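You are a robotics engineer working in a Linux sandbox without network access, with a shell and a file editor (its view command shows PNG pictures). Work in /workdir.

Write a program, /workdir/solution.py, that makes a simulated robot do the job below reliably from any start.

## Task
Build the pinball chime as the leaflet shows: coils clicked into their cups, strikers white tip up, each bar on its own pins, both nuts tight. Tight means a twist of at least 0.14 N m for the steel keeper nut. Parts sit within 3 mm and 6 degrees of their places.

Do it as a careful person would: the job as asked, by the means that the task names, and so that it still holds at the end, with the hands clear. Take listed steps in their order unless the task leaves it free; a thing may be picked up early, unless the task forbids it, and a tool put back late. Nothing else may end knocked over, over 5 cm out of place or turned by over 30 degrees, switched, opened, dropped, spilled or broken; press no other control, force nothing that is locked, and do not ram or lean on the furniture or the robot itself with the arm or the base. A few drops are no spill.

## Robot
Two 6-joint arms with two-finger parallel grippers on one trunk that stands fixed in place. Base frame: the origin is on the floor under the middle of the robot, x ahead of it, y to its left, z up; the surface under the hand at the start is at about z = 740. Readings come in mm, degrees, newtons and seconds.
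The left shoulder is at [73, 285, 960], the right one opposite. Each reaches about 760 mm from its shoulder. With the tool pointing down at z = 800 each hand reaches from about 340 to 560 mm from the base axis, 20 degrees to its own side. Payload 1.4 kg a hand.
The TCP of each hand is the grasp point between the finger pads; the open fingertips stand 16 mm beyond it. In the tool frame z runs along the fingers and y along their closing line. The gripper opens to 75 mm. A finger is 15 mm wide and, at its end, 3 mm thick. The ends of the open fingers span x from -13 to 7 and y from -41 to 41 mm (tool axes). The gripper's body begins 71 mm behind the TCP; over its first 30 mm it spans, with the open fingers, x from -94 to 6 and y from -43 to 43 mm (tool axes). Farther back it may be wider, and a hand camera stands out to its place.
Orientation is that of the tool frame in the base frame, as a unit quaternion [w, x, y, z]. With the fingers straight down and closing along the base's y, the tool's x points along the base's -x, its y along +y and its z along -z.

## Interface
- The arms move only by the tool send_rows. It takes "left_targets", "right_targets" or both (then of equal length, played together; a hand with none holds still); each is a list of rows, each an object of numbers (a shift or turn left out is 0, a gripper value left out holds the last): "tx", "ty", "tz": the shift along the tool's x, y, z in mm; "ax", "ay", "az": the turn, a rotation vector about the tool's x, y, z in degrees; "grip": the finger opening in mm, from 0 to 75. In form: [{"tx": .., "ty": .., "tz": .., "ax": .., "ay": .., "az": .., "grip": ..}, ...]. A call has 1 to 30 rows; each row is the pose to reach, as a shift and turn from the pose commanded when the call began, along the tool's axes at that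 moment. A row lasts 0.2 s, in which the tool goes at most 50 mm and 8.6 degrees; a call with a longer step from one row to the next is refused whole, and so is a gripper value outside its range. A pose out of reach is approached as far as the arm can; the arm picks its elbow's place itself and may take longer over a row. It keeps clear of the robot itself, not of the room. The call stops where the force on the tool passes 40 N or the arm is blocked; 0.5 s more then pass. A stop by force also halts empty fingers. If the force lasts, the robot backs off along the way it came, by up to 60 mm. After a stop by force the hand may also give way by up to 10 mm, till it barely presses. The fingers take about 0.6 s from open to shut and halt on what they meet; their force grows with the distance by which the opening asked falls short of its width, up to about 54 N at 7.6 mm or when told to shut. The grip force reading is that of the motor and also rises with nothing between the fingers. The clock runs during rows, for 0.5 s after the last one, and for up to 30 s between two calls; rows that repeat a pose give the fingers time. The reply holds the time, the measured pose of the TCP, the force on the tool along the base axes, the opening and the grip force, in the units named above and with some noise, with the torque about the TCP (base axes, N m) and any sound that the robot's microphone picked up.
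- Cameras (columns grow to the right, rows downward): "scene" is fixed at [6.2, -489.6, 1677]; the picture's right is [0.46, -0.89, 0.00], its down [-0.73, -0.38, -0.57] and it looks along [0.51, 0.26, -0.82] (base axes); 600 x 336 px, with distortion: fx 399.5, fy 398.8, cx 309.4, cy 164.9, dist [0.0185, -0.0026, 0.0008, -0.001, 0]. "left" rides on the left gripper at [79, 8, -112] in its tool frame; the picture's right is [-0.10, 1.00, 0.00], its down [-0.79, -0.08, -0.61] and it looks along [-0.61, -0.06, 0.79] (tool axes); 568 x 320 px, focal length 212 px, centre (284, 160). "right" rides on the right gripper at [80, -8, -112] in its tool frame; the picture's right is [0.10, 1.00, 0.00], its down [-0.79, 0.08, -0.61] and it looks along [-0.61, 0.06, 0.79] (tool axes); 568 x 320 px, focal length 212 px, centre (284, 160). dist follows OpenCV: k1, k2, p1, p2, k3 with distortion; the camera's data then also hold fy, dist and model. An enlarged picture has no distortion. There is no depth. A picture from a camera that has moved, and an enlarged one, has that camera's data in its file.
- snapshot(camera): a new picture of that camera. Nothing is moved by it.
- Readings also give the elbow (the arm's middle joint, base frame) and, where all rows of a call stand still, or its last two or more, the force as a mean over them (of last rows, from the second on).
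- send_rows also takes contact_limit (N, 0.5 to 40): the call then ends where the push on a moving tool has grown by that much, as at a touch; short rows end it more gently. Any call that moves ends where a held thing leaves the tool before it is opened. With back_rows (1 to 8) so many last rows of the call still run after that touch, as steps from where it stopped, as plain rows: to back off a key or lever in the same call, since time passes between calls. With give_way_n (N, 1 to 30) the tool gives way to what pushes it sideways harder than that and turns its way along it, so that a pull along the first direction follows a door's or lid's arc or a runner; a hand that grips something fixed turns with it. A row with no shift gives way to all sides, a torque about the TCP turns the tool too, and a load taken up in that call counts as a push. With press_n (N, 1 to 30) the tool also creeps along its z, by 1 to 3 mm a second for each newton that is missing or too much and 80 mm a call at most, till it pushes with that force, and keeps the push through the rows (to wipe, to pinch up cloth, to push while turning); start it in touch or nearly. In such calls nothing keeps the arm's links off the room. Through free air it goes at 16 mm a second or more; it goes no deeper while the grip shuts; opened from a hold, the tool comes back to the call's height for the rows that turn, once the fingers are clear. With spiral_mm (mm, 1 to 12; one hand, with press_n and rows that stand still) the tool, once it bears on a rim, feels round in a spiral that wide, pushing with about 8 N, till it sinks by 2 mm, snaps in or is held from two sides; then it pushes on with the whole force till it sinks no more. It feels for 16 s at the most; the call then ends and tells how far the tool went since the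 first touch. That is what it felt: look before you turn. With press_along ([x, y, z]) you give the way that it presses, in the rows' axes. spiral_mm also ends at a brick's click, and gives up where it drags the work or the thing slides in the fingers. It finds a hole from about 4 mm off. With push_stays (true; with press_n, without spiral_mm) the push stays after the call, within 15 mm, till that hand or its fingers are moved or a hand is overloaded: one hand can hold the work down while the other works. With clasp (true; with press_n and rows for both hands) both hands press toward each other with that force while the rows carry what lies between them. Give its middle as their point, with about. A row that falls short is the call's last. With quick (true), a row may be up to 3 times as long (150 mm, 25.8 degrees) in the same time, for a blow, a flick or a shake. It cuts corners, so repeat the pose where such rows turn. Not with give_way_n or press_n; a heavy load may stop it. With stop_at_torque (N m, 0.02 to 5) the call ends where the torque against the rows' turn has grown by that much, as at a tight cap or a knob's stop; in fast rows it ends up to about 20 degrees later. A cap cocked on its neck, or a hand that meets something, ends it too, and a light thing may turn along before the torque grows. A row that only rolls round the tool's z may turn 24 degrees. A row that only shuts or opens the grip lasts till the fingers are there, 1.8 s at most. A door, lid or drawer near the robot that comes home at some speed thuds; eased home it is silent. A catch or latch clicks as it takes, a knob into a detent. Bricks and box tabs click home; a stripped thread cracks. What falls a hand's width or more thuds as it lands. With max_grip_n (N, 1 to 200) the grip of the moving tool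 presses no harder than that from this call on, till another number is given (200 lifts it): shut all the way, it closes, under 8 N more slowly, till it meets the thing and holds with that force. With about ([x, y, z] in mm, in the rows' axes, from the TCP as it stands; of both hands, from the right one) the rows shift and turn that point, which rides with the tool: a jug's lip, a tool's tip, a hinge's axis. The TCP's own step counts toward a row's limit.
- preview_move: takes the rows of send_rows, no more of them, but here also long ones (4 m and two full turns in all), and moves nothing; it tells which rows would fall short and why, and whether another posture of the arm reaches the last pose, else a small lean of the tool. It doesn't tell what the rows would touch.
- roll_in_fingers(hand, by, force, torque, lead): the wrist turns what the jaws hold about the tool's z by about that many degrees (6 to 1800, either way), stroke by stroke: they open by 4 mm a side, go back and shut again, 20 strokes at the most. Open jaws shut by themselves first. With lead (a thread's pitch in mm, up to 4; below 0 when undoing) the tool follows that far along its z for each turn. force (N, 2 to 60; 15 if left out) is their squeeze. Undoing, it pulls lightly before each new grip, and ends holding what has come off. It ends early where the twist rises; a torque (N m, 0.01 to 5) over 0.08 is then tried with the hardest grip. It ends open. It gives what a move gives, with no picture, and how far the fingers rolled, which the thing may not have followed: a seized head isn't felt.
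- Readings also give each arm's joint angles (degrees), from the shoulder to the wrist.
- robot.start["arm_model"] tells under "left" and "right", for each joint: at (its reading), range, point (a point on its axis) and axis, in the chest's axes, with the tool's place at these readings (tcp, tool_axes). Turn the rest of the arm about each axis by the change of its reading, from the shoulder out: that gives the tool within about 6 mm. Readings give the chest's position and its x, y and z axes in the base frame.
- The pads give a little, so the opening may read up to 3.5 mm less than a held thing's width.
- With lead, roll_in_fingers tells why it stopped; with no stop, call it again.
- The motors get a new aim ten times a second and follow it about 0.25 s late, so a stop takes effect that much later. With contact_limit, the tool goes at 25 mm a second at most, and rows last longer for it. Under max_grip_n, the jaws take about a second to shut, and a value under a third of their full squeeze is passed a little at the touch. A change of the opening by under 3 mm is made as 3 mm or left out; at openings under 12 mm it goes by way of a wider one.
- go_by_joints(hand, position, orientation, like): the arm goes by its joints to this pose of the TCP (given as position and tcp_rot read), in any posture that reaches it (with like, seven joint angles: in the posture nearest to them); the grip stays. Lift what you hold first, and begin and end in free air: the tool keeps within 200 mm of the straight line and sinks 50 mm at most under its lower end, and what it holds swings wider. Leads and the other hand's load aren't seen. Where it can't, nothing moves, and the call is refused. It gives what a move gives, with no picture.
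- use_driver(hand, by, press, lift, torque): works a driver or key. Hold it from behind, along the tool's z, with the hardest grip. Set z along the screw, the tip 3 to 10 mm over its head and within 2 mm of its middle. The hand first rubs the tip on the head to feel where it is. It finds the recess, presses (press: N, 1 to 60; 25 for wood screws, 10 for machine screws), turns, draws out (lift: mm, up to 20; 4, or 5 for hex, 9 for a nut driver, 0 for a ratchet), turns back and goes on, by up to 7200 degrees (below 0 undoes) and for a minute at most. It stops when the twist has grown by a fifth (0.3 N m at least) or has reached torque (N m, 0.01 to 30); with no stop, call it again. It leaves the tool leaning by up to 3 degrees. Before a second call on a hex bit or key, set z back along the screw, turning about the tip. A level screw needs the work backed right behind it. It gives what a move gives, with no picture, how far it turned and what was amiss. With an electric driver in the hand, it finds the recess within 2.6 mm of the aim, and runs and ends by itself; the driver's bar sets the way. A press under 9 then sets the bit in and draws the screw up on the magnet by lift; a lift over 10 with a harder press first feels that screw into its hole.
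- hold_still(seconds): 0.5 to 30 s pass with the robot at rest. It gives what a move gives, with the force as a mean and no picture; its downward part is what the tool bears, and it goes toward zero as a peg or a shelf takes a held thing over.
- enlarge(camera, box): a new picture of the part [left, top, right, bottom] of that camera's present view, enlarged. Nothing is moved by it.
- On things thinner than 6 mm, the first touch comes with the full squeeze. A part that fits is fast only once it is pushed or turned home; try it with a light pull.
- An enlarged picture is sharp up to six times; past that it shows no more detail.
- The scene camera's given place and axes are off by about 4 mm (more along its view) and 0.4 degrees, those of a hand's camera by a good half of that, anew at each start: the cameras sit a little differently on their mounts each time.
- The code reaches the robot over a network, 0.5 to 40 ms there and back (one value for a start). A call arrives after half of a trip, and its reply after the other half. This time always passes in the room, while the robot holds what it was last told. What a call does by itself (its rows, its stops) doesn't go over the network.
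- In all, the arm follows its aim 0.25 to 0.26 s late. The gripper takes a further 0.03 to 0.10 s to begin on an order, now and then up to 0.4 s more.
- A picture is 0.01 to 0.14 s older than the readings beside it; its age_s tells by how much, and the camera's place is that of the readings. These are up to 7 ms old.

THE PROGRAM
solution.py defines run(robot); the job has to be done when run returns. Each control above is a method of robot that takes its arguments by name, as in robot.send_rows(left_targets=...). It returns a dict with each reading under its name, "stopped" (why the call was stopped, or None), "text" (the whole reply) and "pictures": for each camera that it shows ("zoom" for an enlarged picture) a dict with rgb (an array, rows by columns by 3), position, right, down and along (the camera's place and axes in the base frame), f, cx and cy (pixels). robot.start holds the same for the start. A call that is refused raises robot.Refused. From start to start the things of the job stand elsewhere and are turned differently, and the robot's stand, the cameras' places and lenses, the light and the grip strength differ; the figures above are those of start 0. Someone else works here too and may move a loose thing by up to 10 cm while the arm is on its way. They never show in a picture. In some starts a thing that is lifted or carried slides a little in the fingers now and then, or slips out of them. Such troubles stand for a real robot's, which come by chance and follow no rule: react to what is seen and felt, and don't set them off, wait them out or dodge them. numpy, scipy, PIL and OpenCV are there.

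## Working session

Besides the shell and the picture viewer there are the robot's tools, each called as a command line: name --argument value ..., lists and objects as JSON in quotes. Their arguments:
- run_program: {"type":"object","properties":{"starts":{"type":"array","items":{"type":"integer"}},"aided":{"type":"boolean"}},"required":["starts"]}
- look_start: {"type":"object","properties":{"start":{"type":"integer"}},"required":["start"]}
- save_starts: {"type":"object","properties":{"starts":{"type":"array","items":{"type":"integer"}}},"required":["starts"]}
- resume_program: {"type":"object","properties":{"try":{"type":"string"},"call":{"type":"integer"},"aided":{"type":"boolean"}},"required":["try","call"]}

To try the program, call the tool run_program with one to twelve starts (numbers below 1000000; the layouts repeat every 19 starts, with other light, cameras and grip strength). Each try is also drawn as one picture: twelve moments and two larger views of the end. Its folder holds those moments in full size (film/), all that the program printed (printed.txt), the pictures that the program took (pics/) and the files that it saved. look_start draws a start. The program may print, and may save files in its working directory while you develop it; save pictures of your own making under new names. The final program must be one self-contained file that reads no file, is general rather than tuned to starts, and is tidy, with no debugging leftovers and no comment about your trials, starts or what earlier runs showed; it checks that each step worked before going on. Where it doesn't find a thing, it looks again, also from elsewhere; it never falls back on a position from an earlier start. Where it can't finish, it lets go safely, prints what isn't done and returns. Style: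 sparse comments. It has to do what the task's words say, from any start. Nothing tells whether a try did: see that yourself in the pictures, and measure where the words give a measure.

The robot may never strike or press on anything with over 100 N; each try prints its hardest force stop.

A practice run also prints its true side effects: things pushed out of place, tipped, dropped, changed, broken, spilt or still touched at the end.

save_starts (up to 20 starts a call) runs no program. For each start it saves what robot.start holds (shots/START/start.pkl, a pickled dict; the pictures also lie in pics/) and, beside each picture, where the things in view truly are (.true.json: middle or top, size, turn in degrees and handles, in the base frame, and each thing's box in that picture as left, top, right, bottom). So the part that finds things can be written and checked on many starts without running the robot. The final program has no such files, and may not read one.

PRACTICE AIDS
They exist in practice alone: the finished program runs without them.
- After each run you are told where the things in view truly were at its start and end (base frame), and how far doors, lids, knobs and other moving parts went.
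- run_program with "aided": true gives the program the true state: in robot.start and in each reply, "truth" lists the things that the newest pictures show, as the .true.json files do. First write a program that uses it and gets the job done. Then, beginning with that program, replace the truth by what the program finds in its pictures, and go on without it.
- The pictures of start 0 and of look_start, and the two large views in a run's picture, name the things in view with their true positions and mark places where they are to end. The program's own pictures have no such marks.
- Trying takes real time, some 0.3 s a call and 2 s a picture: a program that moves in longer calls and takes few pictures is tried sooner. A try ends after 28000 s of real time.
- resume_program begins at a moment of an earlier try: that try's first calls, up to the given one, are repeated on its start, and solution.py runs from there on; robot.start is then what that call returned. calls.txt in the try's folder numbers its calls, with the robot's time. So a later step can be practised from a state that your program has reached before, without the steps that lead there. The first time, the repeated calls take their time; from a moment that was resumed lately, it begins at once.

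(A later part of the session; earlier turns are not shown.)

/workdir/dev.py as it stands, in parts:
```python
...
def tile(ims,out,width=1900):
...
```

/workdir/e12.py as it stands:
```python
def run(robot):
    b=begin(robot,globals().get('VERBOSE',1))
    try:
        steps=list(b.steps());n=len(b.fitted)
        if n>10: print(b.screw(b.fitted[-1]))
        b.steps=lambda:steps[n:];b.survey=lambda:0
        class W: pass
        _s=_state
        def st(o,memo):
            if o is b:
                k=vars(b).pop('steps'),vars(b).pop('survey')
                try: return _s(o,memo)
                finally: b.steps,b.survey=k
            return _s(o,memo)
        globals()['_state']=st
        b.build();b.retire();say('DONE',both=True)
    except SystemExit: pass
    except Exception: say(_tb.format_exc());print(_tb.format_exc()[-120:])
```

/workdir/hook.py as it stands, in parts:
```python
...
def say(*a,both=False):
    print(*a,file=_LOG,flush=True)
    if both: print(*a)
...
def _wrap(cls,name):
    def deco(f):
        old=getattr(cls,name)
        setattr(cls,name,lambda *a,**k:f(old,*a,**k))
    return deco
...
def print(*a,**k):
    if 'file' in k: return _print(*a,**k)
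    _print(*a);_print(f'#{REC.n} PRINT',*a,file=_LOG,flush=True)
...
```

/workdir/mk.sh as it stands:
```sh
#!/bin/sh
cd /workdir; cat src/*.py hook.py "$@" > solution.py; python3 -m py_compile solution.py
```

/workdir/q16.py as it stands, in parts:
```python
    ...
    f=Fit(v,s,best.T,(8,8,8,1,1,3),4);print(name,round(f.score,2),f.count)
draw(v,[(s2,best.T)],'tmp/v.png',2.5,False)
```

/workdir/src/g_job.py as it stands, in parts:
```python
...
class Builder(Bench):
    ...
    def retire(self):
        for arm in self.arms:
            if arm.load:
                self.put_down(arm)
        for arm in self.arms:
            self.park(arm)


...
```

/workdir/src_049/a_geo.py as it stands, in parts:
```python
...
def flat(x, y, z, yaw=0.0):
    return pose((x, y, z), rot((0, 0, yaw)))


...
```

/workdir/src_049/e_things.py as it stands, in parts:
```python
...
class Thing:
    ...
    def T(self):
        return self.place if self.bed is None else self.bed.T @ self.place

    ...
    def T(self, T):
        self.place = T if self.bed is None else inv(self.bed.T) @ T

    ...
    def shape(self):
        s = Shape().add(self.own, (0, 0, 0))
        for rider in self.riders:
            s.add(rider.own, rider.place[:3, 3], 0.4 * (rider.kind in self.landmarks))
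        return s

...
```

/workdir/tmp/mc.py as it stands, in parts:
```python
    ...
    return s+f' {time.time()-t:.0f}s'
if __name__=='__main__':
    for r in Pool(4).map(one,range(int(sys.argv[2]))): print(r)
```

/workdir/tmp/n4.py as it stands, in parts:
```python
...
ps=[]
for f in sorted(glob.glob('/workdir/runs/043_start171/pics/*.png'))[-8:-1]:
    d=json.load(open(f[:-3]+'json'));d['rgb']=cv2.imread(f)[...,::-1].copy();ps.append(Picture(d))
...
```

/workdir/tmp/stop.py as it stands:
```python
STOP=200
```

```bash
cd /workdir; ls runs/050_start228/ck* runs/050_start229/ck* | sed 's/.*050_//' | tr '\n' ' '; cat > e22.py <<'E'
_N=[]
@_wrap(Builder,'carry')
def _(old,s,arm,*a):
    k=len(s.fitted)
    if k not in _N:
        _N.append(k);s.frame.T=s.frame.T@flat(*((55,-50),(-70,30))[k%2],0,(10,-14)[k%2]);say('FORCED frame belief')
    return old(s,arm,*a)
@_wrap(Builder,'persist')
def _(old,s,action):
    r=old(s,action)
    if len(_N)>1: s.retire();raise SystemExit
    return r
E
f=$(ls runs/050_start229/ck_*striker* | sed -n 2p); echo $f; ./mk.sh $f e22.py e12.py
```

```text
start228/ck_0082_survey.txt start228/ck_0139_coil.txt start228/ck_0186_coil.txt start228/ck_0267_coil.txt start228/ck_0315_striker.txt start228/ck_0364_striker.txt start228/ck_0413_striker.txt start228/ck_0524_bar.txt start228/ck_0670_bar.txt start228/ck_0834_bar.txt start228/ck_0913_strip.txt start228/ck_0964_nut.txt start228/ck_1211_nut.txt start229/ck_0072_survey.txt start229/ck_0129_coil.txt start229/ck_0194_coil.txt start229/ck_0255_coil.txt start229/ck_0312_striker.txt start229/ck_0365_striker.txt start229/ck_0424_striker.txt start229/ck_0490_bar.txt start229/ck_0570_bar.txt start229/ck_0640_bar.txt start229/ck_0700_strip.txt start229/ck_0745_nut.txt start229/ck_0951_nut.txt runs/050_start229/ck_0365_striker.txt
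```

resume_program --try "050_start229" --call 365 --aided true

```text
start 229: the program ran to its end; ended at 663 s after 258 calls; force stops 0; side effects: none; picture: runs/051_start229/film.png
truly, at the start (base frame, mm): chime frame middle [466.0, 74.0, 784.0], turned -78.0 degrees; chime striker middle [549.0, -115.0, 773.0], turned -76.0 degrees; long chime bar middle [436.0, 284.0, 756.0], turned -97.0 degrees; chime striker middle [564.0, -175.0, 773.0], turned -76.0 degrees; medium chime bar middle [453.0, 415.0, 756.0], turned -97.0 degrees; chime striker middle [579.0, -235.0, 773.0], turned -76.0 degrees; short chime bar middle [444.0, 349.0, 756.0], turned -97.0 degrees; red keeper strip middle [297.0, 202.0, 756.0], turned -78.0 degrees; chime coil middle [614.0, -96.0, 781.0], turned -76.0 degrees; chime coil middle [630.0, -158.0, 781.0], turned -76.0 degrees; chime coil middle [645.0, -221.0, 781.0], turned -76.0 degrees; steel keeper nut middle [492.0, -157.0, 768.0], turned -76.0 degrees; steel keeper nut middle [509.0, -225.0, 768.0], turned -76.0 degrees; keeper rest middle [297.0, 202.0, 747.0], turned 12.0 degrees; chime bar rest middle [444.0, 349.0, 747.0], turned -97.0 degrees
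truly, at the end (base frame, mm): chime frame middle [466.0, 74.0, 784.0], turned -78.0 degrees; chime striker middle [448.0, 127.0, 774.0], turned -50.0 degrees; long chime bar middle [447.0, 127.0, 808.0], turned -78.0 degrees; chime striker middle [465.0, 74.0, 774.0], turned -47.0 degrees; medium chime bar middle [453.0, 415.0, 756.0], turned -97.0 degrees; chime striker middle [481.0, 20.0, 774.0], turned -29.0 degrees; short chime bar middle [444.0, 349.0, 756.0], turned -97.0 degrees; red keeper strip middle [297.0, 202.0, 756.0], turned -78.0 degrees; chime coil middle [465.0, 73.0, 766.0], turned -84.0 degrees; chime coil middle [481.0, 20.0, 766.0], turned -73.0 degrees; chime coil middle [448.0, 127.0, 766.0], turned -55.0 degrees; steel keeper nut middle [492.0, -157.0, 768.0], turned -76.0 degrees; steel keeper nut middle [509.0, -225.0, 768.0], turned -76.0 degrees; keeper rest middle [297.0, 202.0, 747.0], turned 12.0 degrees; chime bar rest middle [444.0, 349.0, 747.0], turned -97.0 degrees; chime parts block middle [564.0, -175.0, 750.0], turned -76.0 degrees
Trying again: the way is blocked.
Trying again: the frame was lost from sight.
Trying again: the frame was lost from sight.
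```

```bash
cd /workdir; grep "MISSED\|PRINT\|PLAN\|CHECK\|discover\|FORCED\|stopped\|RESULT\|Error" runs/051_start229/log.txt | cut -c1-130 | head -30; echo "STOP=690" > tmp/stop.py; ./mk.sh runs/050_start228/ck_0524_bar.txt tmp/stop.py e12.py
```

```text
#365 PLAN striker [ 578.66 -249.04  744.71] right merit 0.64 tilt 20 [-2.74  0.   53.52]  None 0.7 s
FORCED frame belief
#397 PRINT Trying again: the way is blocked.
#412 PLAN striker [380.09   0.84 740.  ] left merit 0.75 tilt 12 [-1.66  0.   53.83]  None 0.5 s
  #438 MISSED frame [(0.07, 763), (0.07, 777), (0.26, 617), (0.21, 585), (0.24, 305), (0.13, 663), (0.26, 360), (0.33, 542)]
  #441 MISSED frame [(0.06, 747), (0.08, 792), (0.26, 608), (0.23, 655), (0.38, 544), (0.26, 298), (0.18, 548), (0.25, 366)]
  #444 MISSED frame [(0.06, 747), (0.08, 781), (0.25, 614), (0.34, 544), (0.15, 679), (0.24, 306), (0.19, 601), (0.27, 362)]
#444 PRINT Trying again: the frame was lost from sight.
  #453 discover ['frame'] ['0.82/0.82', '0.82/0.82', '0.27/0.16', '0.26/0.16', '0.18/0.13', '0.13/0.12'] []
#468 PLAN striker [360.28   1.07 740.  ] left merit 0.62 tilt 20 [-2.74  0.   53.52]  None 0.5 s
  #525 RESULT striker [-0.83  0.16  0.85 -0.01  0.   -0.  ]
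CHECKPOINT 525 striker t 575.5 real 266 {'send_rows': 61, 'hold_still': 14, 'enlarge': 14, 'snapshot': 5}
#525 PLAN long bar [445.26 280.35 755.6 ] left merit 0.91 tilt 0 [ 0.  0. 10.]  None 0.4 s
FORCED frame belief
  #558 MISSED frame [(0.07, 742), (0.07, 760), (0.09, 587), (0.14, 700), (0.16, 529), (0.12, 607), (0.09, 645), (0.1, 722)]
  #562 MISSED frame [(0.06, 735), (0.07, 757), (0.15, 701), (0.16, 554), (0.09, 651), (0.11, 585), (0.12, 598), (0.1, 722)]
  #566 MISSED frame [(0.07, 737), (0.07, 763), (0.13, 584), (0.14, 698), (0.08, 649), (0.09, 579), (0.1, 669), (0.09, 720)]
#566 PRINT Trying again: the frame was lost from sight.
  #575 discover ['frame'] ['0.83/0.55', '0.83/0.55', '0.36/0.13', '0.29/0.13', '0.39/0.09', '0.23/0.08'] []
  #622 RESULT long bar [-0.19 -1.15  1.42 -0.44 -0.04  0.  ]
CHECKPOINT 622 bar t 660.1 real 325 {'send_rows': 85, 'hold_still': 24, 'enlarge': 27, 'snapshot': 6}
```

resume_program --try "050_start228" --call 524 --aided true

```text
start 228: the program ran to its end; ended at 803 s after 167 calls; force stops 0; side effects: ch bar short is still touched; picture: runs/052_start228/film.png
truly, at the start (base frame, mm): chime frame middle [532.0, -278.0, 784.0], turned -123.0 degrees; chime striker middle [443.0, -456.0, 773.0], turned -118.0 degrees; long chime bar middle [678.0, -70.0, 756.0], turned -124.0 degrees; chime striker middle [414.0, -511.0, 773.0], turned -118.0 degrees; medium chime bar middle [752.0, 39.0, 756.0], turned -124.0 degrees; chime striker middle [385.0, -565.0, 773.0], turned -118.0 degrees; short chime bar middle [715.0, -15.0, 756.0], turned -124.0 degrees; red keeper strip middle [503.0, -62.0, 756.0], turned -124.0 degrees; chime coil middle [504.0, -486.0, 781.0], turned -118.0 degrees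; chime coil middle [474.0, -543.0, 781.0], turned -118.0 degrees; chime coil middle [444.0, -599.0, 781.0], turned -118.0 degrees; steel keeper nut middle [373.0, -449.0, 768.0], turned -118.0 degrees; steel keeper nut middle [340.0, -511.0, 768.0], turned -118.0 degrees; keeper rest middle [503.0, -62.0, 747.0], turned -34.0 degrees; chime parts block middle [414.0, -511.0, 750.0], turned -118.0 degrees
truly, at the end (base frame, mm): chime frame middle [532.0, -278.0, 784.0], turned -123.0 degrees; chime striker middle [557.0, -227.0, 774.0], turned -96.0 degrees; long chime bar middle [557.0, -227.0, 808.0], turned -123.0 degrees; medium chime bar middle [531.0, -277.0, 808.0], turned 56.0 degrees; short chime bar middle [376.0, -291.0, 841.0], turned -179.0 degrees; red keeper strip middle [503.0, -62.0, 756.0], turned -124.0 degrees; chime coil middle [557.0, -227.0, 766.0], turned -118.0 degrees; chime coil middle [531.0, -277.0, 766.0], turned -130.0 degrees; steel keeper nut middle [373.0, -449.0, 768.0], turned -118.0 degrees; steel keeper nut middle [341.0, -511.0, 768.0], turned -118.0 degrees; keeper rest middle [503.0, -62.0, 747.0], turned -34.0 degrees; chime parts block middle [414.0, -511.0, 750.0], turned -118.0 degrees; chime bar rest middle [715.0, -15.0, 747.0], turned -124.0 degrees
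Trying again: the short bar was lost from sight.
```

```bash
cd /workdir; grep "MISSED\|PRINT\|PLAN\|CHECK\|stopped\|RESULT\|Error\|sees medium" runs/052_start228/log.txt | cut -c1-130 | head -24
```

```text
#524 PLAN medium bar [745.9   53.92 754.06] left merit 0.23 tilt 48 [ -0.   -68.95   7.35] VIA (array([ 380., -280.,  740.]), 0, -
  #530 l sees medium bar 0.93 n=132 d=[ 1.11 -4.79 -0.44  0.28  0.06 -0.12] at [750.92  52.19 754.11   0.56  -0.24  56.63]
  #534 l sees medium bar 0.90 n=137 d=[-0.98 -0.74 -1.52 -0.23  0.04  0.03] at [751.32  51.12 753.36   0.25  -0.34  56.7 ]
  #538 l sees medium bar 0.87 n=83 d=[-0.47 -0.26 -0.15 -0.02  0.02  0.07] at [751.43  50.73 753.6    0.18  -0.32  56.81]
  #543 l sees medium bar 0.86 n=77 d=[ 0.24  1.11  0.16 -0.02  0.04  0.05] at [750.65  51.55 753.89   0.12  -0.28  56.86]
  #547 l sees medium bar 0.88 n=80 d=[-0.26 -1.12 -0.36  0.   -0.03  0.02] at [751.48  50.78 753.72   0.12  -0.29  56.9 ]
  #551 l sees medium bar 0.84 n=70 d=[ 0.14  0.32  0.71 -0.43 -0.01  0.13] at [750.9   51.15 753.98  -0.2   -0.43  57.04]
#568 PLAN medium bar [ 381.02 -282.08  740.  ] right merit 0.71 tilt 4 [-0.   -0.56  9.98]  None 0.4 s
  #574 r sees medium bar 0.74 n=123 d=[ 2.13  3.99  2.53  0.34 -0.06  0.46] at [ 378.48 -286.18  742.16   -0.12   -0.56 -178.05]
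  #578 r sees medium bar 0.77 n=137 d=[ 0.25 -1.24 -0.77  0.65 -0.07  0.11] at [ 378.4  -284.84  741.26   -0.18   -1.41 -177.89]
  #582 r sees medium bar 0.78 n=137 d=[ 0.06  0.35 -0.26  0.17 -0.04 -0.13] at [ 378.61 -284.97  740.94   -0.17   -1.5  -177.95]
  #587 r sees medium bar 0.78 n=107 d=[ 3.6  -0.53  0.11 -0.03 -0.06 -0.51] at [ 376.   -284.2   741.22   -0.05   -1.3  -178.38]
  #634 r sees medium bar 0.89 n=86 d=[ 0.19 -0.27  2.17 -0.39  0.1  -0.17] at [ 532.1  -269.29  808.21   -0.01    0.48 -122.14]
  #634 RESULT medium bar [ 0.19 -0.27  2.17 -0.39  0.1  -0.17]
CHECKPOINT 634 bar t 723.6 real 310 {'send_rows': 40, 'hold_still': 10, 'enlarge': 11, 'snapshot': 5}
#634 PLAN short bar [708.93   0.93 754.66] left merit 0.47 tilt 48 [ -0.   -60.95   7.35] VIA (array([ 380., -280.,  740.]), 0, -1
   #657 t=754.5 send_rows l 10r [-63.4  -3.9 -56.3  -0.   -0.   -0. ]  p=[660.2, 17.8, 843.7] F=[-3.7, 1.3, 0.0] M=[0.03, 0.0, -0.
#657 PRINT Trying again: the short bar was lost from sight.
#668 PLAN short bar [699.9    0.21 755.22] left merit 0.47 tilt 48 [ -0.   -60.95   7.35] VIA (array([ 380., -280.,  740.]), 0, -1
```

```bash
cd /workdir; rm -rf src_053; cp -r src src_053; cat src/*.py > solution.py; python3 -m py_compile solution.py; awk 'length>120' solution.py | wc -l; grep -c "truth\|open(\|pickle" solution.py; md5sum solution.py; diff tmp/final_046.py solution.py | grep -c '^[<>]'
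```

```text
0
0
d537a37908dd3b527063e28ab62c4b5a  solution.py
46
```

run_program --starts '[233,234,235,236,237,238,239,240,241,242,243,244]'

```text
start 233: the program ran to its end; ended at 1535 s after 1264 calls; force stops 0; side effects: none; picture: runs/053_start233/film.png
truly, at the start (base frame, mm): chime frame middle [487.0, 80.0, 784.0], turned -95.0 degrees; chime striker middle [524.0, -99.0, 773.0], turned -78.0 degrees; long chime bar middle [497.0, 362.0, 756.0], turned -55.0 degrees; chime striker middle [536.0, -159.0, 773.0], turned -78.0 degrees; medium chime bar middle [420.0, 470.0, 756.0], turned -55.0 degrees; chime striker middle [549.0, -220.0, 773.0], turned -78.0 degrees; short chime bar middle [459.0, 416.0, 756.0], turned -55.0 degrees; red keeper strip middle [333.0, 240.0, 756.0], turned -84.0 degrees; chime coil middle [590.0, -83.0, 781.0], turned -78.0 degrees; chime coil middle [603.0, -146.0, 781.0], turned -78.0 degrees; chime coil middle [616.0, -208.0, 781.0], turned -78.0 degrees; steel keeper nut middle [466.0, -138.0, 768.0], turned -78.0 degrees; steel keeper nut middle [480.0, -207.0, 768.0], turned -78.0 degrees; chime bar rest middle [459.0, 416.0, 747.0], turned -55.0 degrees; keeper rest middle [333.0, 240.0, 747.0], turned 6.0 degrees
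truly, at the end (base frame, mm): chime frame middle [487.0, 80.0, 784.0], turned -95.0 degrees; chime striker middle [485.0, 80.0, 774.0], turned -59.0 degrees; long chime bar middle [485.0, 136.0, 808.0], turned -95.0 degrees; medium chime bar middle [485.0, 80.0, 808.0], turned -94.0 degrees; chime striker middle [484.0, 136.0, 774.0], turned -43.0 degrees; short chime bar middle [486.0, 24.0, 808.0], turned -94.0 degrees; red keeper strip middle [526.0, 77.0, 815.0], turned -95.0 degrees; chime coil middle [484.0, 136.0, 766.0], turned -42.0 degrees; chime coil middle [485.0, 80.0, 766.0], turned -14.0 degrees; chime coil middle [486.0, 24.0, 766.0], turned -90.0 degrees; steel keeper nut middle [534.0, 176.0, 824.0], turned -92.0 degrees; steel keeper nut middle [519.0, -23.0, 824.0], turned -112.0 degrees; keeper rest middle [333.0, 240.0, 747.0], turned 6.0 degrees; chime bar rest middle [459.0, 416.0, 747.0], turned -54.0 degrees; chime parts block middle [536.0, -159.0, 750.0], turned -78.0 degrees
Trying again: the coil was lost from sight.
left nut: tightened with 0.22 N m
right nut: tightened with 0.23 N m
The chime is built.

start 234: the program ran to its end; ended at 1597 s after 1301 calls; force stops 0; side effects: none; picture: runs/053_start234/film.png
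truly, at the start (base frame, mm): chime frame middle [493.0, 93.0, 784.0], turned -83.0 degrees; chime striker middle [547.0, -97.0, 773.0], turned -81.0 degrees; long chime bar middle [568.0, 355.0, 756.0], turned -55.0 degrees; chime striker middle [557.0, -158.0, 773.0], turned -81.0 degrees; medium chime bar middle [492.0, 463.0, 756.0], turned -55.0 degrees; chime striker middle [566.0, -219.0, 773.0], turned -81.0 degrees; short chime bar middle [530.0, 409.0, 756.0], turned -55.0 degrees; red keeper strip middle [329.0, 250.0, 756.0], turned -81.0 degrees; chime coil middle [614.0, -84.0, 781.0], turned -81.0 degrees; chime coil middle [624.0, -148.0, 781.0], turned -81.0 degrees; chime coil middle [634.0, -211.0, 781.0], turned -81.0 degrees; steel keeper nut middle [487.0, -134.0, 768.0], turned -81.0 degrees; steel keeper nut middle [498.0, -203.0, 768.0], turned -81.0 degrees; keeper rest middle [329.0, 250.0, 747.0], turned 9.0 degrees; chime bar rest middle [530.0, 409.0, 747.0], turned -55.0 degrees
truly, at the end (base frame, mm): chime frame middle [493.0, 93.0, 784.0], turned -84.0 degrees; chime striker middle [480.0, 148.0, 774.0], turned -72.0 degrees; long chime bar middle [480.0, 148.0, 808.0], turned -83.0 degrees; medium chime bar middle [491.0, 93.0, 808.0], turned -83.0 degrees; chime striker middle [503.0, 38.0, 774.0], turned -56.0 degrees; short chime bar middle [503.0, 38.0, 808.0], turned -84.0 degrees; red keeper strip middle [533.0, 97.0, 815.0], turned -84.0 degrees; chime coil middle [479.0, 148.0, 766.0], turned -34.0 degrees; chime coil middle [491.0, 93.0, 766.0], turned -4.0 degrees; chime coil middle [503.0, 38.0, 766.0], turned -79.0 degrees; steel keeper nut middle [521.0, 197.0, 824.0], turned -100.0 degrees; steel keeper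 nut middle [543.0, -2.0, 824.0], turned -118.0 degrees; keeper rest middle [329.0, 250.0, 747.0], turned 9.0 degrees; chime bar rest middle [530.0, 409.0, 747.0], turned -55.0 degrees; chime parts block middle [557.0, -158.0, 750.0], turned -81.0 degrees
Trying again: the coil was lost from sight.
Trying again: the medium bar does not sit in its place.
left nut: tightened with 0.26 N m
right nut: tightened with 0.21 N m
The chime is built.

start 235: the program ran to its end; ended at 1512 s after 1250 calls; force stops 0; side effects: none; picture: runs/053_start235/film.png
truly, at the start (base frame, mm): chime frame middle [495.0, 105.0, 784.0], turned -65.0 degrees; chime striker middle [545.0, -103.0, 773.0], turned -89.0 degrees; long chime bar middle [446.0, 328.0, 756.0], turned -100.0 degrees; chime striker middle [546.0, -165.0, 773.0], turned -89.0 degrees; medium chime bar middle [468.0, 458.0, 756.0], turned -100.0 degrees; chime striker middle [547.0, -227.0, 773.0], turned -89.0 degrees; short chime bar middle [457.0, 393.0, 756.0], turned -100.0 degrees; red keeper strip middle [332.0, 238.0, 756.0], turned -78.0 degrees; chime coil middle [613.0, -100.0, 781.0], turned -89.0 degrees; chime coil middle [614.0, -164.0, 781.0], turned -89.0 degrees; chime coil middle [615.0, -228.0, 781.0], turned -89.0 degrees; steel keeper nut middle [481.0, -131.0, 768.0], turned -89.0 degrees; steel keeper nut middle [482.0, -201.0, 768.0], turned -89.0 degrees; keeper rest middle [332.0, 238.0, 747.0], turned 12.0 degrees; chime bar rest middle [457.0, 393.0, 747.0], turned -100.0 degrees
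truly, at the end (base frame, mm): chime frame middle [494.0, 105.0, 784.0], turned -65.0 degrees; long chime bar middle [465.0, 153.0, 808.0], turned -65.0 degrees; medium chime bar middle [493.0, 104.0, 808.0], turned -65.0 degrees; chime striker middle [521.0, 56.0, 774.0], turned -59.0 degrees; short chime bar middle [522.0, 56.0, 808.0], turned -65.0 degrees; red keeper strip middle [530.0, 121.0, 815.0], turned -65.0 degrees; chime coil middle [464.0, 153.0, 766.0], turned -19.0 degrees; chime coil middle [493.0, 105.0, 766.0], turned 4.0 degrees; chime coil middle [521.0, 56.0, 766.0], turned -69.0 degrees; steel keeper nut middle [489.0, 213.0, 824.0], turned -96.0 degrees; steel keeper nut middle [572.0, 31.0, 824.0], turned -113.0 degrees; keeper rest middle [332.0, 238.0, 747.0], turned 12.0 degrees; chime bar rest middle [457.0, 393.0, 747.0], turned -100.0 degrees; chime parts block middle [546.0, -165.0, 750.0], turned -89.0 degrees
Trying again: the keeper strip was lost from sight.
left nut: tightened with 0.27 N m
right nut: tightened with 0.22 N m
The chime is built.

start 236: the program ran to its end; ended at 1623 s after 1302 calls; force stops 0; side effects: none; picture: runs/053_start236/film.png
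truly, at the start (base frame, mm): chime frame middle [502.0, 103.0, 784.0], turned -80.0 degrees; chime striker middle [536.0, -98.0, 773.0], turned -85.0 degrees; long chime bar middle [446.0, 328.0, 756.0], turned -114.0 degrees; chime striker middle [542.0, -160.0, 773.0], turned -85.0 degrees; medium chime bar middle [499.0, 449.0, 756.0], turned -114.0 degrees; chime striker middle [548.0, -222.0, 773.0], turned -85.0 degrees; short chime bar middle [472.0, 388.0, 756.0], turned -114.0 degrees; red keeper strip middle [332.0, 238.0, 756.0], turned -78.0 degrees; chime coil middle [604.0, -90.0, 781.0], turned -85.0 degrees; chime coil middle [610.0, -154.0, 781.0], turned -85.0 degrees; chime coil middle [616.0, -217.0, 781.0], turned -85.0 degrees; steel keeper nut middle [474.0, -131.0, 768.0], turned -85.0 degrees; steel keeper nut middle [480.0, -201.0, 768.0], turned -85.0 degrees; keeper rest middle [332.0, 238.0, 747.0], turned 12.0 degrees; chime bar rest middle [472.0, 388.0, 747.0], turned -114.0 degrees; chime parts block middle [542.0, -160.0, 750.0], turned -85.0 degrees
truly, at the end (base frame, mm): chime frame middle [502.0, 103.0, 784.0], turned -80.0 degrees; chime striker middle [486.0, 157.0, 774.0], turned -73.0 degrees; long chime bar middle [486.0, 156.0, 808.0], turned -80.0 degrees; medium chime bar middle [500.0, 103.0, 808.0], turned -80.0 degrees; chime striker middle [515.0, 49.0, 774.0], turned -55.0 degrees; short chime bar middle [516.0, 48.0, 808.0], turned -80.0 degrees; red keeper strip middle [541.0, 110.0, 815.0], turned -81.0 degrees; chime coil middle [486.0, 157.0, 766.0], turned -20.0 degrees; chime coil middle [500.0, 103.0, 766.0], turned 3.0 degrees; chime coil middle [515.0, 48.0, 766.0], turned -75.0 degrees; steel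 keeper nut middle [525.0, 208.0, 824.0], turned -93.0 degrees; steel keeper nut middle [558.0, 11.0, 824.0], turned -109.0 degrees; keeper rest middle [332.0, 238.0, 747.0], turned 12.0 degrees; chime bar rest middle [472.0, 388.0, 747.0], turned -114.0 degrees; chime parts block middle [542.0, -160.0, 750.0], turned -85.0 degrees
left nut: tightened with 0.22 N m
right nut: tightened with 0.17 N m
The chime is built.

start 237: the program ran to its end; ended at 1344 s after 1094 calls; force stops 0; side effects: none; picture: runs/053_start237/film.png
truly, at the start (base frame, mm): chime frame middle [466.0, 74.0, 784.0], turned -78.0 degrees; chime striker middle [540.0, -127.0, 773.0], turned -99.0 degrees; long chime bar middle [512.0, 331.0, 756.0], turned -66.0 degrees; chime striker middle [530.0, -188.0, 773.0], turned -99.0 degrees; medium chime bar middle [458.0, 452.0, 756.0], turned -66.0 degrees; chime striker middle [520.0, -249.0, 773.0], turned -99.0 degrees; short chime bar middle [485.0, 391.0, 756.0], turned -66.0 degrees; red keeper strip middle [292.0, 229.0, 756.0], turned -88.0 degrees; chime coil middle [608.0, -136.0, 781.0], turned -99.0 degrees; chime coil middle [597.0, -199.0, 781.0], turned -99.0 degrees; chime coil middle [587.0, -263.0, 781.0], turned -99.0 degrees; steel keeper nut middle [472.0, -143.0, 768.0], turned -99.0 degrees; steel keeper nut middle [460.0, -212.0, 768.0], turned -99.0 degrees; keeper rest middle [292.0, 229.0, 747.0], turned 2.0 degrees; chime bar rest middle [485.0, 391.0, 747.0], turned -66.0 degrees
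truly, at the end (base frame, mm): chime frame middle [466.0, 74.0, 784.0], turned -78.0 degrees; chime striker middle [447.0, 127.0, 774.0], turned -82.0 degrees; long chime bar middle [447.0, 128.0, 808.0], turned -78.0 degrees; medium chime bar middle [465.0, 74.0, 808.0], turned -78.0 degrees; short chime bar middle [482.0, 20.0, 808.0], turned -78.0 degrees; red keeper strip middle [505.0, 82.0, 815.0], turned -78.0 degrees; chime coil middle [447.0, 127.0, 766.0], turned -83.0 degrees; chime coil middle [464.0, 74.0, 766.0], turned -74.0 degrees; chime coil middle [481.0, 20.0, 766.0], turned -95.0 degrees; steel keeper nut middle [484.0, 180.0, 824.0], turned -104.0 degrees; steel keeper nut middle [526.0, -16.0, 824.0], turned -121.0 degrees; keeper rest middle [291.0, 229.0, 747.0], turned 2.0 degrees; chime bar rest middle [485.0, 391.0, 747.0], turned -66.0 degrees; chime parts block middle [530.0, -188.0, 750.0], turned -99.0 degrees
Trying again: the short bar was lost from sight.
left nut: tightened with 0.29 N m
right nut: tightened with 0.22 N m
The chime is built.

start 238: the program ran to its end; ended at 1300 s after 1022 calls; force stops 0; side effects: none; picture: runs/053_start238/film.png
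truly, at the start (base frame, mm): chime frame middle [421.0, 25.0, 784.0], turned -75.0 degrees; chime striker middle [468.0, -168.0, 773.0], turned -82.0 degrees; long chime bar middle [432.0, 282.0, 756.0], turned -96.0 degrees; chime striker middle [477.0, -230.0, 773.0], turned -82.0 degrees; medium chime bar middle [445.0, 414.0, 756.0], turned -96.0 degrees; chime striker middle [485.0, -291.0, 773.0], turned -82.0 degrees; short chime bar middle [439.0, 348.0, 756.0], turned -96.0 degrees; red keeper strip middle [262.0, 167.0, 756.0], turned -78.0 degrees; chime coil middle [535.0, -157.0, 781.0], turned -82.0 degrees; chime coil middle [544.0, -220.0, 781.0], turned -82.0 degrees; chime coil middle [553.0, -284.0, 781.0], turned -82.0 degrees; steel keeper nut middle [407.0, -204.0, 768.0], turned -82.0 degrees; steel keeper nut middle [417.0, -273.0, 768.0], turned -82.0 degrees; keeper rest middle [262.0, 167.0, 747.0], turned 12.0 degrees; chime parts block middle [477.0, -230.0, 750.0], turned -82.0 degrees; chime bar rest middle [439.0, 348.0, 747.0], turned -96.0 degrees
truly, at the end (base frame, mm): chime frame middle [420.0, 25.0, 784.0], turned -75.0 degrees; chime striker middle [399.0, 77.0, 774.0], turned -52.0 degrees; long chime bar middle [398.0, 77.0, 808.0], turned -75.0 degrees; medium chime bar middle [418.0, 24.0, 808.0], turned -74.0 degrees; short chime bar middle [439.0, -28.0, 808.0], turned -74.0 degrees; red keeper strip middle [459.0, 35.0, 815.0], turned -75.0 degrees; chime coil middle [399.0, 77.0, 766.0], turned -70.0 degrees; chime coil middle [419.0, 24.0, 766.0], turned -79.0 degrees; chime coil middle [439.0, -28.0, 766.0], turned -57.0 degrees; steel keeper nut middle [485.0, -61.0, 824.0], turned -97.0 degrees; steel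 keeper nut middle [432.0, 132.0, 824.0], turned -79.0 degrees; keeper rest middle [262.0, 167.0, 747.0], turned 12.0 degrees; chime bar rest middle [439.0, 348.0, 747.0], turned -96.0 degrees; chime parts block middle [477.0, -230.0, 750.0], turned -82.0 degrees
left nut: tightened with 0.30 N m
right nut: tightened with 0.26 N m
The chime is built.

start 239: the program ran to its end; ended at 1619 s after 1280 calls; force stops 0; side effects: none; picture: runs/053_start239/film.png
truly, at the start (base frame, mm): chime frame middle [502.0, 109.0, 784.0], turned -78.0 degrees; chime striker middle [572.0, -87.0, 773.0], turned -89.0 degrees; long chime bar middle [459.0, 327.0, 756.0], turned -100.0 degrees; chime striker middle [574.0, -149.0, 773.0], turned -89.0 degrees; medium chime bar middle [481.0, 457.0, 756.0], turned -100.0 degrees; chime striker middle [575.0, -211.0, 773.0], turned -89.0 degrees; short chime bar middle [470.0, 392.0, 756.0], turned -100.0 degrees; red keeper strip middle [332.0, 238.0, 756.0], turned -78.0 degrees; chime coil middle [640.0, -84.0, 781.0], turned -89.0 degrees; chime coil middle [642.0, -148.0, 781.0], turned -89.0 degrees; chime coil middle [643.0, -212.0, 781.0], turned -89.0 degrees; steel keeper nut middle [508.0, -116.0, 768.0], turned -89.0 degrees; steel keeper nut middle [510.0, -186.0, 768.0], turned -89.0 degrees; keeper rest middle [332.0, 238.0, 747.0], turned 12.0 degrees; chime bar rest middle [470.0, 392.0, 747.0], turned -100.0 degrees
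truly, at the end (base frame, mm): chime frame middle [501.0, 109.0, 784.0], turned -78.0 degrees; chime striker middle [483.0, 162.0, 774.0], turned -69.0 degrees; long chime bar middle [483.0, 163.0, 808.0], turned -78.0 degrees; medium chime bar middle [500.0, 109.0, 808.0], turned -78.0 degrees; chime striker middle [516.0, 56.0, 774.0], turned -64.0 degrees; short chime bar middle [516.0, 55.0, 808.0], turned -78.0 degrees; red keeper strip middle [540.0, 117.0, 815.0], turned -79.0 degrees; chime coil middle [483.0, 163.0, 766.0], turned -23.0 degrees; chime coil middle [500.0, 109.0, 766.0], turned 0.0 degrees; chime coil middle [516.0, 55.0, 766.0], turned -81.0 degrees; steel keeper nut middle [520.0, 215.0, 824.0], turned -106.0 degrees; steel keeper nut middle [560.0, 19.0, 824.0], turned -116.0 degrees; keeper rest middle [332.0, 238.0, 747.0], turned 12.0 degrees; chime bar rest middle [470.0, 392.0, 747.0], turned -100.0 degrees; chime parts block middle [574.0, -149.0, 750.0], turned -89.0 degrees
left nut: tightened with 0.27 N m
right nut: tightened with 0.24 N m
The chime is built.

start 240: the program ran to its end; ended at 1456 s after 1207 calls; force stops 0; side effects: none; picture: runs/053_start240/film.png
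truly, at the start (base frame, mm): chime frame middle [466.0, 74.0, 784.0], turned -78.0 degrees; chime striker middle [513.0, -151.0, 773.0], turned -104.0 degrees; long chime bar middle [507.0, 303.0, 756.0], turned -59.0 degrees; chime striker middle [498.0, -211.0, 773.0], turned -104.0 degrees; medium chime bar middle [438.0, 416.0, 756.0], turned -59.0 degrees; chime striker middle [483.0, -271.0, 773.0], turned -104.0 degrees; short chime bar middle [472.0, 360.0, 756.0], turned -59.0 degrees; red keeper strip middle [292.0, 232.0, 756.0], turned -83.0 degrees; chime coil middle [579.0, -166.0, 781.0], turned -104.0 degrees; chime coil middle [564.0, -228.0, 781.0], turned -104.0 degrees; chime coil middle [548.0, -290.0, 781.0], turned -104.0 degrees; steel keeper nut middle [443.0, -161.0, 768.0], turned -104.0 degrees; steel keeper nut middle [426.0, -229.0, 768.0], turned -104.0 degrees; keeper rest middle [292.0, 232.0, 747.0], turned 7.0 degrees; chime bar rest middle [472.0, 360.0, 747.0], turned -59.0 degrees; chime parts block middle [498.0, -211.0, 750.0], turned -104.0 degrees
truly, at the end (base frame, mm): chime frame middle [466.0, 73.0, 784.0], turned -78.0 degrees; chime striker middle [448.0, 127.0, 774.0], turned -83.0 degrees; long chime bar middle [448.0, 126.0, 808.0], turned -78.0 degrees; medium chime bar middle [464.0, 73.0, 808.0], turned -78.0 degrees; short chime bar middle [481.0, 19.0, 808.0], turned -78.0 degrees; red keeper strip middle [504.0, 81.0, 815.0], turned -78.0 degrees; chime coil middle [448.0, 126.0, 766.0], turned -79.0 degrees; chime coil middle [465.0, 73.0, 766.0], turned -78.0 degrees; chime coil middle [482.0, 19.0, 766.0], turned -96.0 degrees; steel keeper nut middle [485.0, 179.0, 824.0], turned -105.0 degrees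; steel keeper nut middle [526.0, -16.0, 824.0], turned -139.0 degrees; keeper rest middle [292.0, 232.0, 747.0], turned 7.0 degrees; chime bar rest middle [472.0, 360.0, 747.0], turned -59.0 degrees; chime parts block middle [498.0, -211.0, 750.0], turned -104.0 degrees
left nut: tightened with 0.24 N m
right nut: tightened with 0.24 N m
The chime is built.

start 241: the program ran to its end; ended at 1492 s after 1189 calls; force stops 0; side effects: none; picture: runs/053_start241/film.png
truly, at the start (base frame, mm): chime frame middle [481.0, 88.0, 784.0], turned -85.0 degrees; chime striker middle [524.0, -99.0, 773.0], turned -78.0 degrees; long chime bar middle [481.0, 347.0, 756.0], turned -96.0 degrees; chime striker middle [536.0, -159.0, 773.0], turned -78.0 degrees; medium chime bar middle [495.0, 478.0, 756.0], turned -96.0 degrees; chime striker middle [549.0, -220.0, 773.0], turned -78.0 degrees; short chime bar middle [488.0, 412.0, 756.0], turned -96.0 degrees; red keeper strip middle [332.0, 238.0, 756.0], turned -78.0 degrees; chime coil middle [590.0, -83.0, 781.0], turned -78.0 degrees; chime coil middle [603.0, -146.0, 781.0], turned -78.0 degrees; chime coil middle [616.0, -208.0, 781.0], turned -78.0 degrees; steel keeper nut middle [466.0, -138.0, 768.0], turned -78.0 degrees; steel keeper nut middle [480.0, -207.0, 768.0], turned -78.0 degrees; keeper rest middle [332.0, 238.0, 747.0], turned 12.0 degrees; chime parts block middle [536.0, -159.0, 750.0], turned -78.0 degrees; chime bar rest middle [488.0, 412.0, 747.0], turned -96.0 degrees
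truly, at the end (base frame, mm): chime frame middle [481.0, 88.0, 784.0], turned -85.0 degrees; chime striker middle [469.0, 143.0, 774.0], turned -58.0 degrees; long chime bar middle [469.0, 143.0, 808.0], turned -85.0 degrees; medium chime bar middle [479.0, 88.0, 808.0], turned -85.0 degrees; short chime bar middle [490.0, 32.0, 808.0], turned -85.0 degrees; red keeper strip middle [520.0, 91.0, 815.0], turned -85.0 degrees; chime coil middle [469.0, 143.0, 766.0], turned -33.0 degrees; chime coil middle [479.0, 88.0, 766.0], turned -4.0 degrees; chime coil middle [490.0, 32.0, 766.0], turned -80.0 degrees; steel keeper nut middle [512.0, 191.0, 824.0], turned -104.0 degrees; steel keeper nut middle [529.0, -8.0, 824.0], turned -111.0 degrees; keeper rest middle [332.0, 238.0, 747.0], turned 12.0 degrees; chime bar rest middle [488.0, 413.0, 747.0], turned -96.0 degrees; chime parts block middle [536.0, -159.0, 750.0], turned -78.0 degrees
left nut: tightened with 0.24 N m
right nut: tightened with 0.23 N m
The chime is built.

start 242: the program ran to its end; ended at 1564 s after 1271 calls; force stops 0; side effects: none; picture: runs/053_start242/film.png
truly, at the start (base frame, mm): chime frame middle [502.0, 109.0, 784.0], turned -78.0 degrees; chime striker middle [567.0, -88.0, 773.0], turned -90.0 degrees; long chime bar middle [501.0, 322.0, 756.0], turned -66.0 degrees; chime striker middle [568.0, -150.0, 773.0], turned -90.0 degrees; medium chime bar middle [446.0, 442.0, 756.0], turned -66.0 degrees; chime striker middle [568.0, -212.0, 773.0], turned -90.0 degrees; short chime bar middle [474.0, 382.0, 756.0], turned -66.0 degrees; red keeper strip middle [332.0, 238.0, 756.0], turned -78.0 degrees; chime coil middle [635.0, -86.0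, 781.0], turned -90.0 degrees; chime coil middle [636.0, -150.0, 781.0], turned -90.0 degrees; chime coil middle [636.0, -214.0, 781.0], turned -90.0 degrees; steel keeper nut middle [503.0, -116.0, 768.0], turned -90.0 degrees; steel keeper nut middle [503.0, -186.0, 768.0], turned -90.0 degrees; keeper rest middle [332.0, 238.0, 747.0], turned 12.0 degrees; chime bar rest middle [474.0, 382.0, 747.0], turned -66.0 degrees
truly, at the end (base frame, mm): chime frame middle [501.0, 109.0, 784.0], turned -78.0 degrees; chime striker middle [483.0, 163.0, 774.0], turned -72.0 degrees; long chime bar middle [482.0, 162.0, 808.0], turned -78.0 degrees; medium chime bar middle [499.0, 109.0, 808.0], turned -78.0 degrees; short chime bar middle [516.0, 56.0, 808.0], turned -78.0 degrees; red keeper strip middle [540.0, 116.0, 815.0], turned -78.0 degrees; chime coil middle [483.0, 163.0, 766.0], turned -36.0 degrees; chime coil middle [500.0, 109.0, 766.0], turned 3.0 degrees; chime coil middle [516.0, 55.0, 766.0], turned -81.0 degrees; steel keeper nut middle [520.0, 215.0, 824.0], turned -106.0 degrees; steel keeper nut middle [561.0, 19.0, 824.0], turned -103.0 degrees; keeper rest middle [332.0, 238.0, 747.0], turned 12.0 degrees; chime bar rest middle [474.0, 382.0, 747.0], turned -66.0 degrees; chime parts block middle [568.0, -150.0, 750.0], turned -90.0 degrees
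Trying again: the coil was lost from sight.
left nut: tightened with 0.34 N m
right nut: tightened with 0.22 N m
The chime is built.

start 243: the program ran to its end; ended at 1555 s after 1232 calls; force stops 0; side effects: none; picture: runs/053_start243/film.png
truly, at the start (base frame, mm): chime frame middle [483.0, 88.0, 784.0], turned -83.0 degrees; chime striker middle [524.0, -99.0, 773.0], turned -78.0 degrees; long chime bar middle [457.0, 332.0, 756.0], turned -91.0 degrees; chime striker middle [536.0, -159.0, 773.0], turned -78.0 degrees; medium chime bar middle [460.0, 464.0, 756.0], turned -91.0 degrees; chime striker middle [549.0, -220.0, 773.0], turned -78.0 degrees; short chime bar middle [458.0, 398.0, 756.0], turned -91.0 degrees; red keeper strip middle [332.0, 238.0, 756.0], turned -78.0 degrees; chime coil middle [590.0, -83.0, 781.0], turned -78.0 degrees; chime coil middle [603.0, -146.0, 781.0], turned -78.0 degrees; chime coil middle [616.0, -208.0, 781.0], turned -78.0 degrees; steel keeper nut middle [466.0, -138.0, 768.0], turned -78.0 degrees; steel keeper nut middle [480.0, -207.0, 768.0], turned -78.0 degrees; keeper rest middle [332.0, 238.0, 747.0], turned 12.0 degrees; chime bar rest middle [458.0, 398.0, 747.0], turned -91.0 degrees
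truly, at the end (base frame, mm): chime frame middle [482.0, 88.0, 784.0], turned -82.0 degrees; chime striker middle [468.0, 143.0, 774.0], turned -58.0 degrees; long chime bar middle [469.0, 142.0, 808.0], turned -82.0 degrees; chime striker middle [481.0, 87.0, 774.0], turned -63.0 degrees; medium chime bar middle [480.0, 88.0, 808.0], turned -82.0 degrees; short chime bar middle [493.0, 33.0, 808.0], turned -82.0 degrees; red keeper strip middle [521.0, 94.0, 815.0], turned -82.0 degrees; chime coil middle [468.0, 143.0, 766.0], turned -32.0 degrees; chime coil middle [481.0, 88.0, 766.0], turned -71.0 degrees; chime coil middle [494.0, 33.0, 766.0], turned -69.0 degrees; steel keeper nut middle [509.0, 192.0, 824.0], turned -92.0 degrees; steel keeper nut middle [535.0, -6.0, 824.0], turned -116.0 degrees; keeper rest middle [332.0, 238.0, 747.0], turned 12.0 degrees; chime bar rest middle [458.0, 398.0, 747.0], turned -91.0 degrees; chime parts block middle [536.0, -159.0, 750.0], turned -78.0 degrees
left nut: tightened with 0.23 N m
right nut: tightened with 0.19 N m
The chime is built.

start 244: the program ran to its end; ended at 1344 s after 1120 calls; force stops 0; side effects: none; picture: runs/053_start244/film.png
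truly, at the start (base frame, mm): chime frame middle [466.0, 66.0, 784.0], turned -82.0 degrees; chime striker middle [567.0, -136.0, 773.0], turned -95.0 degrees; long chime bar middle [414.0, 320.0, 756.0], turned -64.0 degrees; chime striker middle [561.0, -198.0, 773.0], turned -95.0 degrees; medium chime bar middle [356.0, 439.0, 756.0], turned -64.0 degrees; chime striker middle [556.0, -260.0, 773.0], turned -95.0 degrees; short chime bar middle [385.0, 380.0, 756.0], turned -64.0 degrees; red keeper strip middle [297.0, 202.0, 756.0], turned -78.0 degrees; chime coil middle [634.0, -140.0, 781.0], turned -95.0 degrees; chime coil middle [629.0, -204.0, 781.0], turned -95.0 degrees; chime coil middle [623.0, -268.0, 781.0], turned -95.0 degrees; steel keeper nut middle [499.0, -158.0, 768.0], turned -95.0 degrees; steel keeper nut middle [493.0, -227.0, 768.0], turned -95.0 degrees; keeper rest middle [297.0, 202.0, 747.0], turned 12.0 degrees; chime bar rest middle [385.0, 380.0, 747.0], turned -64.0 degrees
truly, at the end (base frame, mm): chime frame middle [466.0, 67.0, 784.0], turned -82.0 degrees; chime striker middle [450.0, 121.0, 774.0], turned -66.0 degrees; long chime bar middle [451.0, 120.0, 808.0], turned -82.0 degrees; medium chime bar middle [464.0, 66.0, 808.0], turned -82.0 degrees; short chime bar middle [478.0, 12.0, 808.0], turned -82.0 degrees; red keeper strip middle [504.0, 72.0, 815.0], turned -82.0 degrees; chime coil middle [451.0, 121.0, 766.0], turned -22.0 degrees; chime coil middle [478.0, 12.0, 766.0], turned -98.0 degrees; chime coil middle [464.0, 66.0, 766.0], turned -78.0 degrees; steel keeper nut middle [491.0, 171.0, 824.0], turned -99.0 degrees; steel keeper nut middle [520.0, -27.0, 824.0], turned -113.0 degrees; keeper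 rest middle [297.0, 202.0, 747.0], turned 12.0 degrees; chime bar rest middle [385.0, 380.0, 747.0], turned -64.0 degrees; chime parts block middle [561.0, -198.0, 750.0], turned -95.0 degrees
left nut: tightened with 0.22 N m
right nut: tightened with 0.21 N m
The chime is built.
```

```bash
cd /workdir; cat > q17.py <<'E'
import glob,sys,cv2,os,json,numpy as np
from dev import tile
def calls(r):
    C=[l.split() for l in open(r+'/calls.txt') if l[0].isdigit()]
    P=[f for f in sorted(glob.glob(r+'/pics/*.png'),key=lambda f:int(os.path.basename(f).split('_')[0])) if not os.path.basename(f).startswith('000')]
    out=[];k=0
    for c in C:
        f=None
        if c[3] in('snapshot','enlarge'): f=P[k];k+=1
        out.append((int(c[0]),float(c[1]),c[3],f))
    assert k==len(P),(k,len(P))
    return out
def lab(f,t,w=520):
    M=cv2.imread(f)[...,::-1];M=cv2.resize(M,(w,int(w*M.shape[0]/M.shape[1])),interpolation=cv2.INTER_AREA).copy();cv2.putText(M,t,(3,16),0,.55,(255,255,0),2);return M
if __name__=='__main__':
    ims=[]
    for s in sys.argv[2:]:
        r=glob.glob(f'runs/{sys.argv[1]}_start{s}')[0];C=calls(r)
        ev=[i for i in range(len(C)-6) if C[i][2]=='snapshot' and all(c[2]=='enlarge' for c in C[i+1:i+7]) and C[i][1]>95]
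        print(s,[(C[i][0],C[i][1]) for i in ev])
        for i in ev[:1]:
            prev=[c for c in C[:i] if c[3]]
            print('  ',' '.join(c[2][0:2] for c in C[i-16:i]))
            ims+=[lab(c[3],f'{s} #{c[0]} {c[1]}s',400) for c in prev[-2:]+[C[i]]]
            z=[c for c in C[i+7:] if c[3]][0];ims.append(lab(z[3],f'{s} #{z[0]}',400))
    tile(ims,'tmp/v.png',1620)
E
python3 q17.py 053 233 234 235 237 242
```

```text
233 [(260, 310.0), (269, 314.5)]
   se se se se se se se se ho en sn ho en sn se ho
234 [(297, 343.3)]
   se ho en en se ho en en se ho en en se se se ho
235 [(702, 744.6)]
   se ho en sn se ho en sn se ho en sn se se se ho
237 [(516, 544.7)]
   se ho en sn se ho en sn se ho en sn se se se ho
242 [(124, 143.7)]
   se se se ho en sn se ho en sn ho en sn se se ho
```

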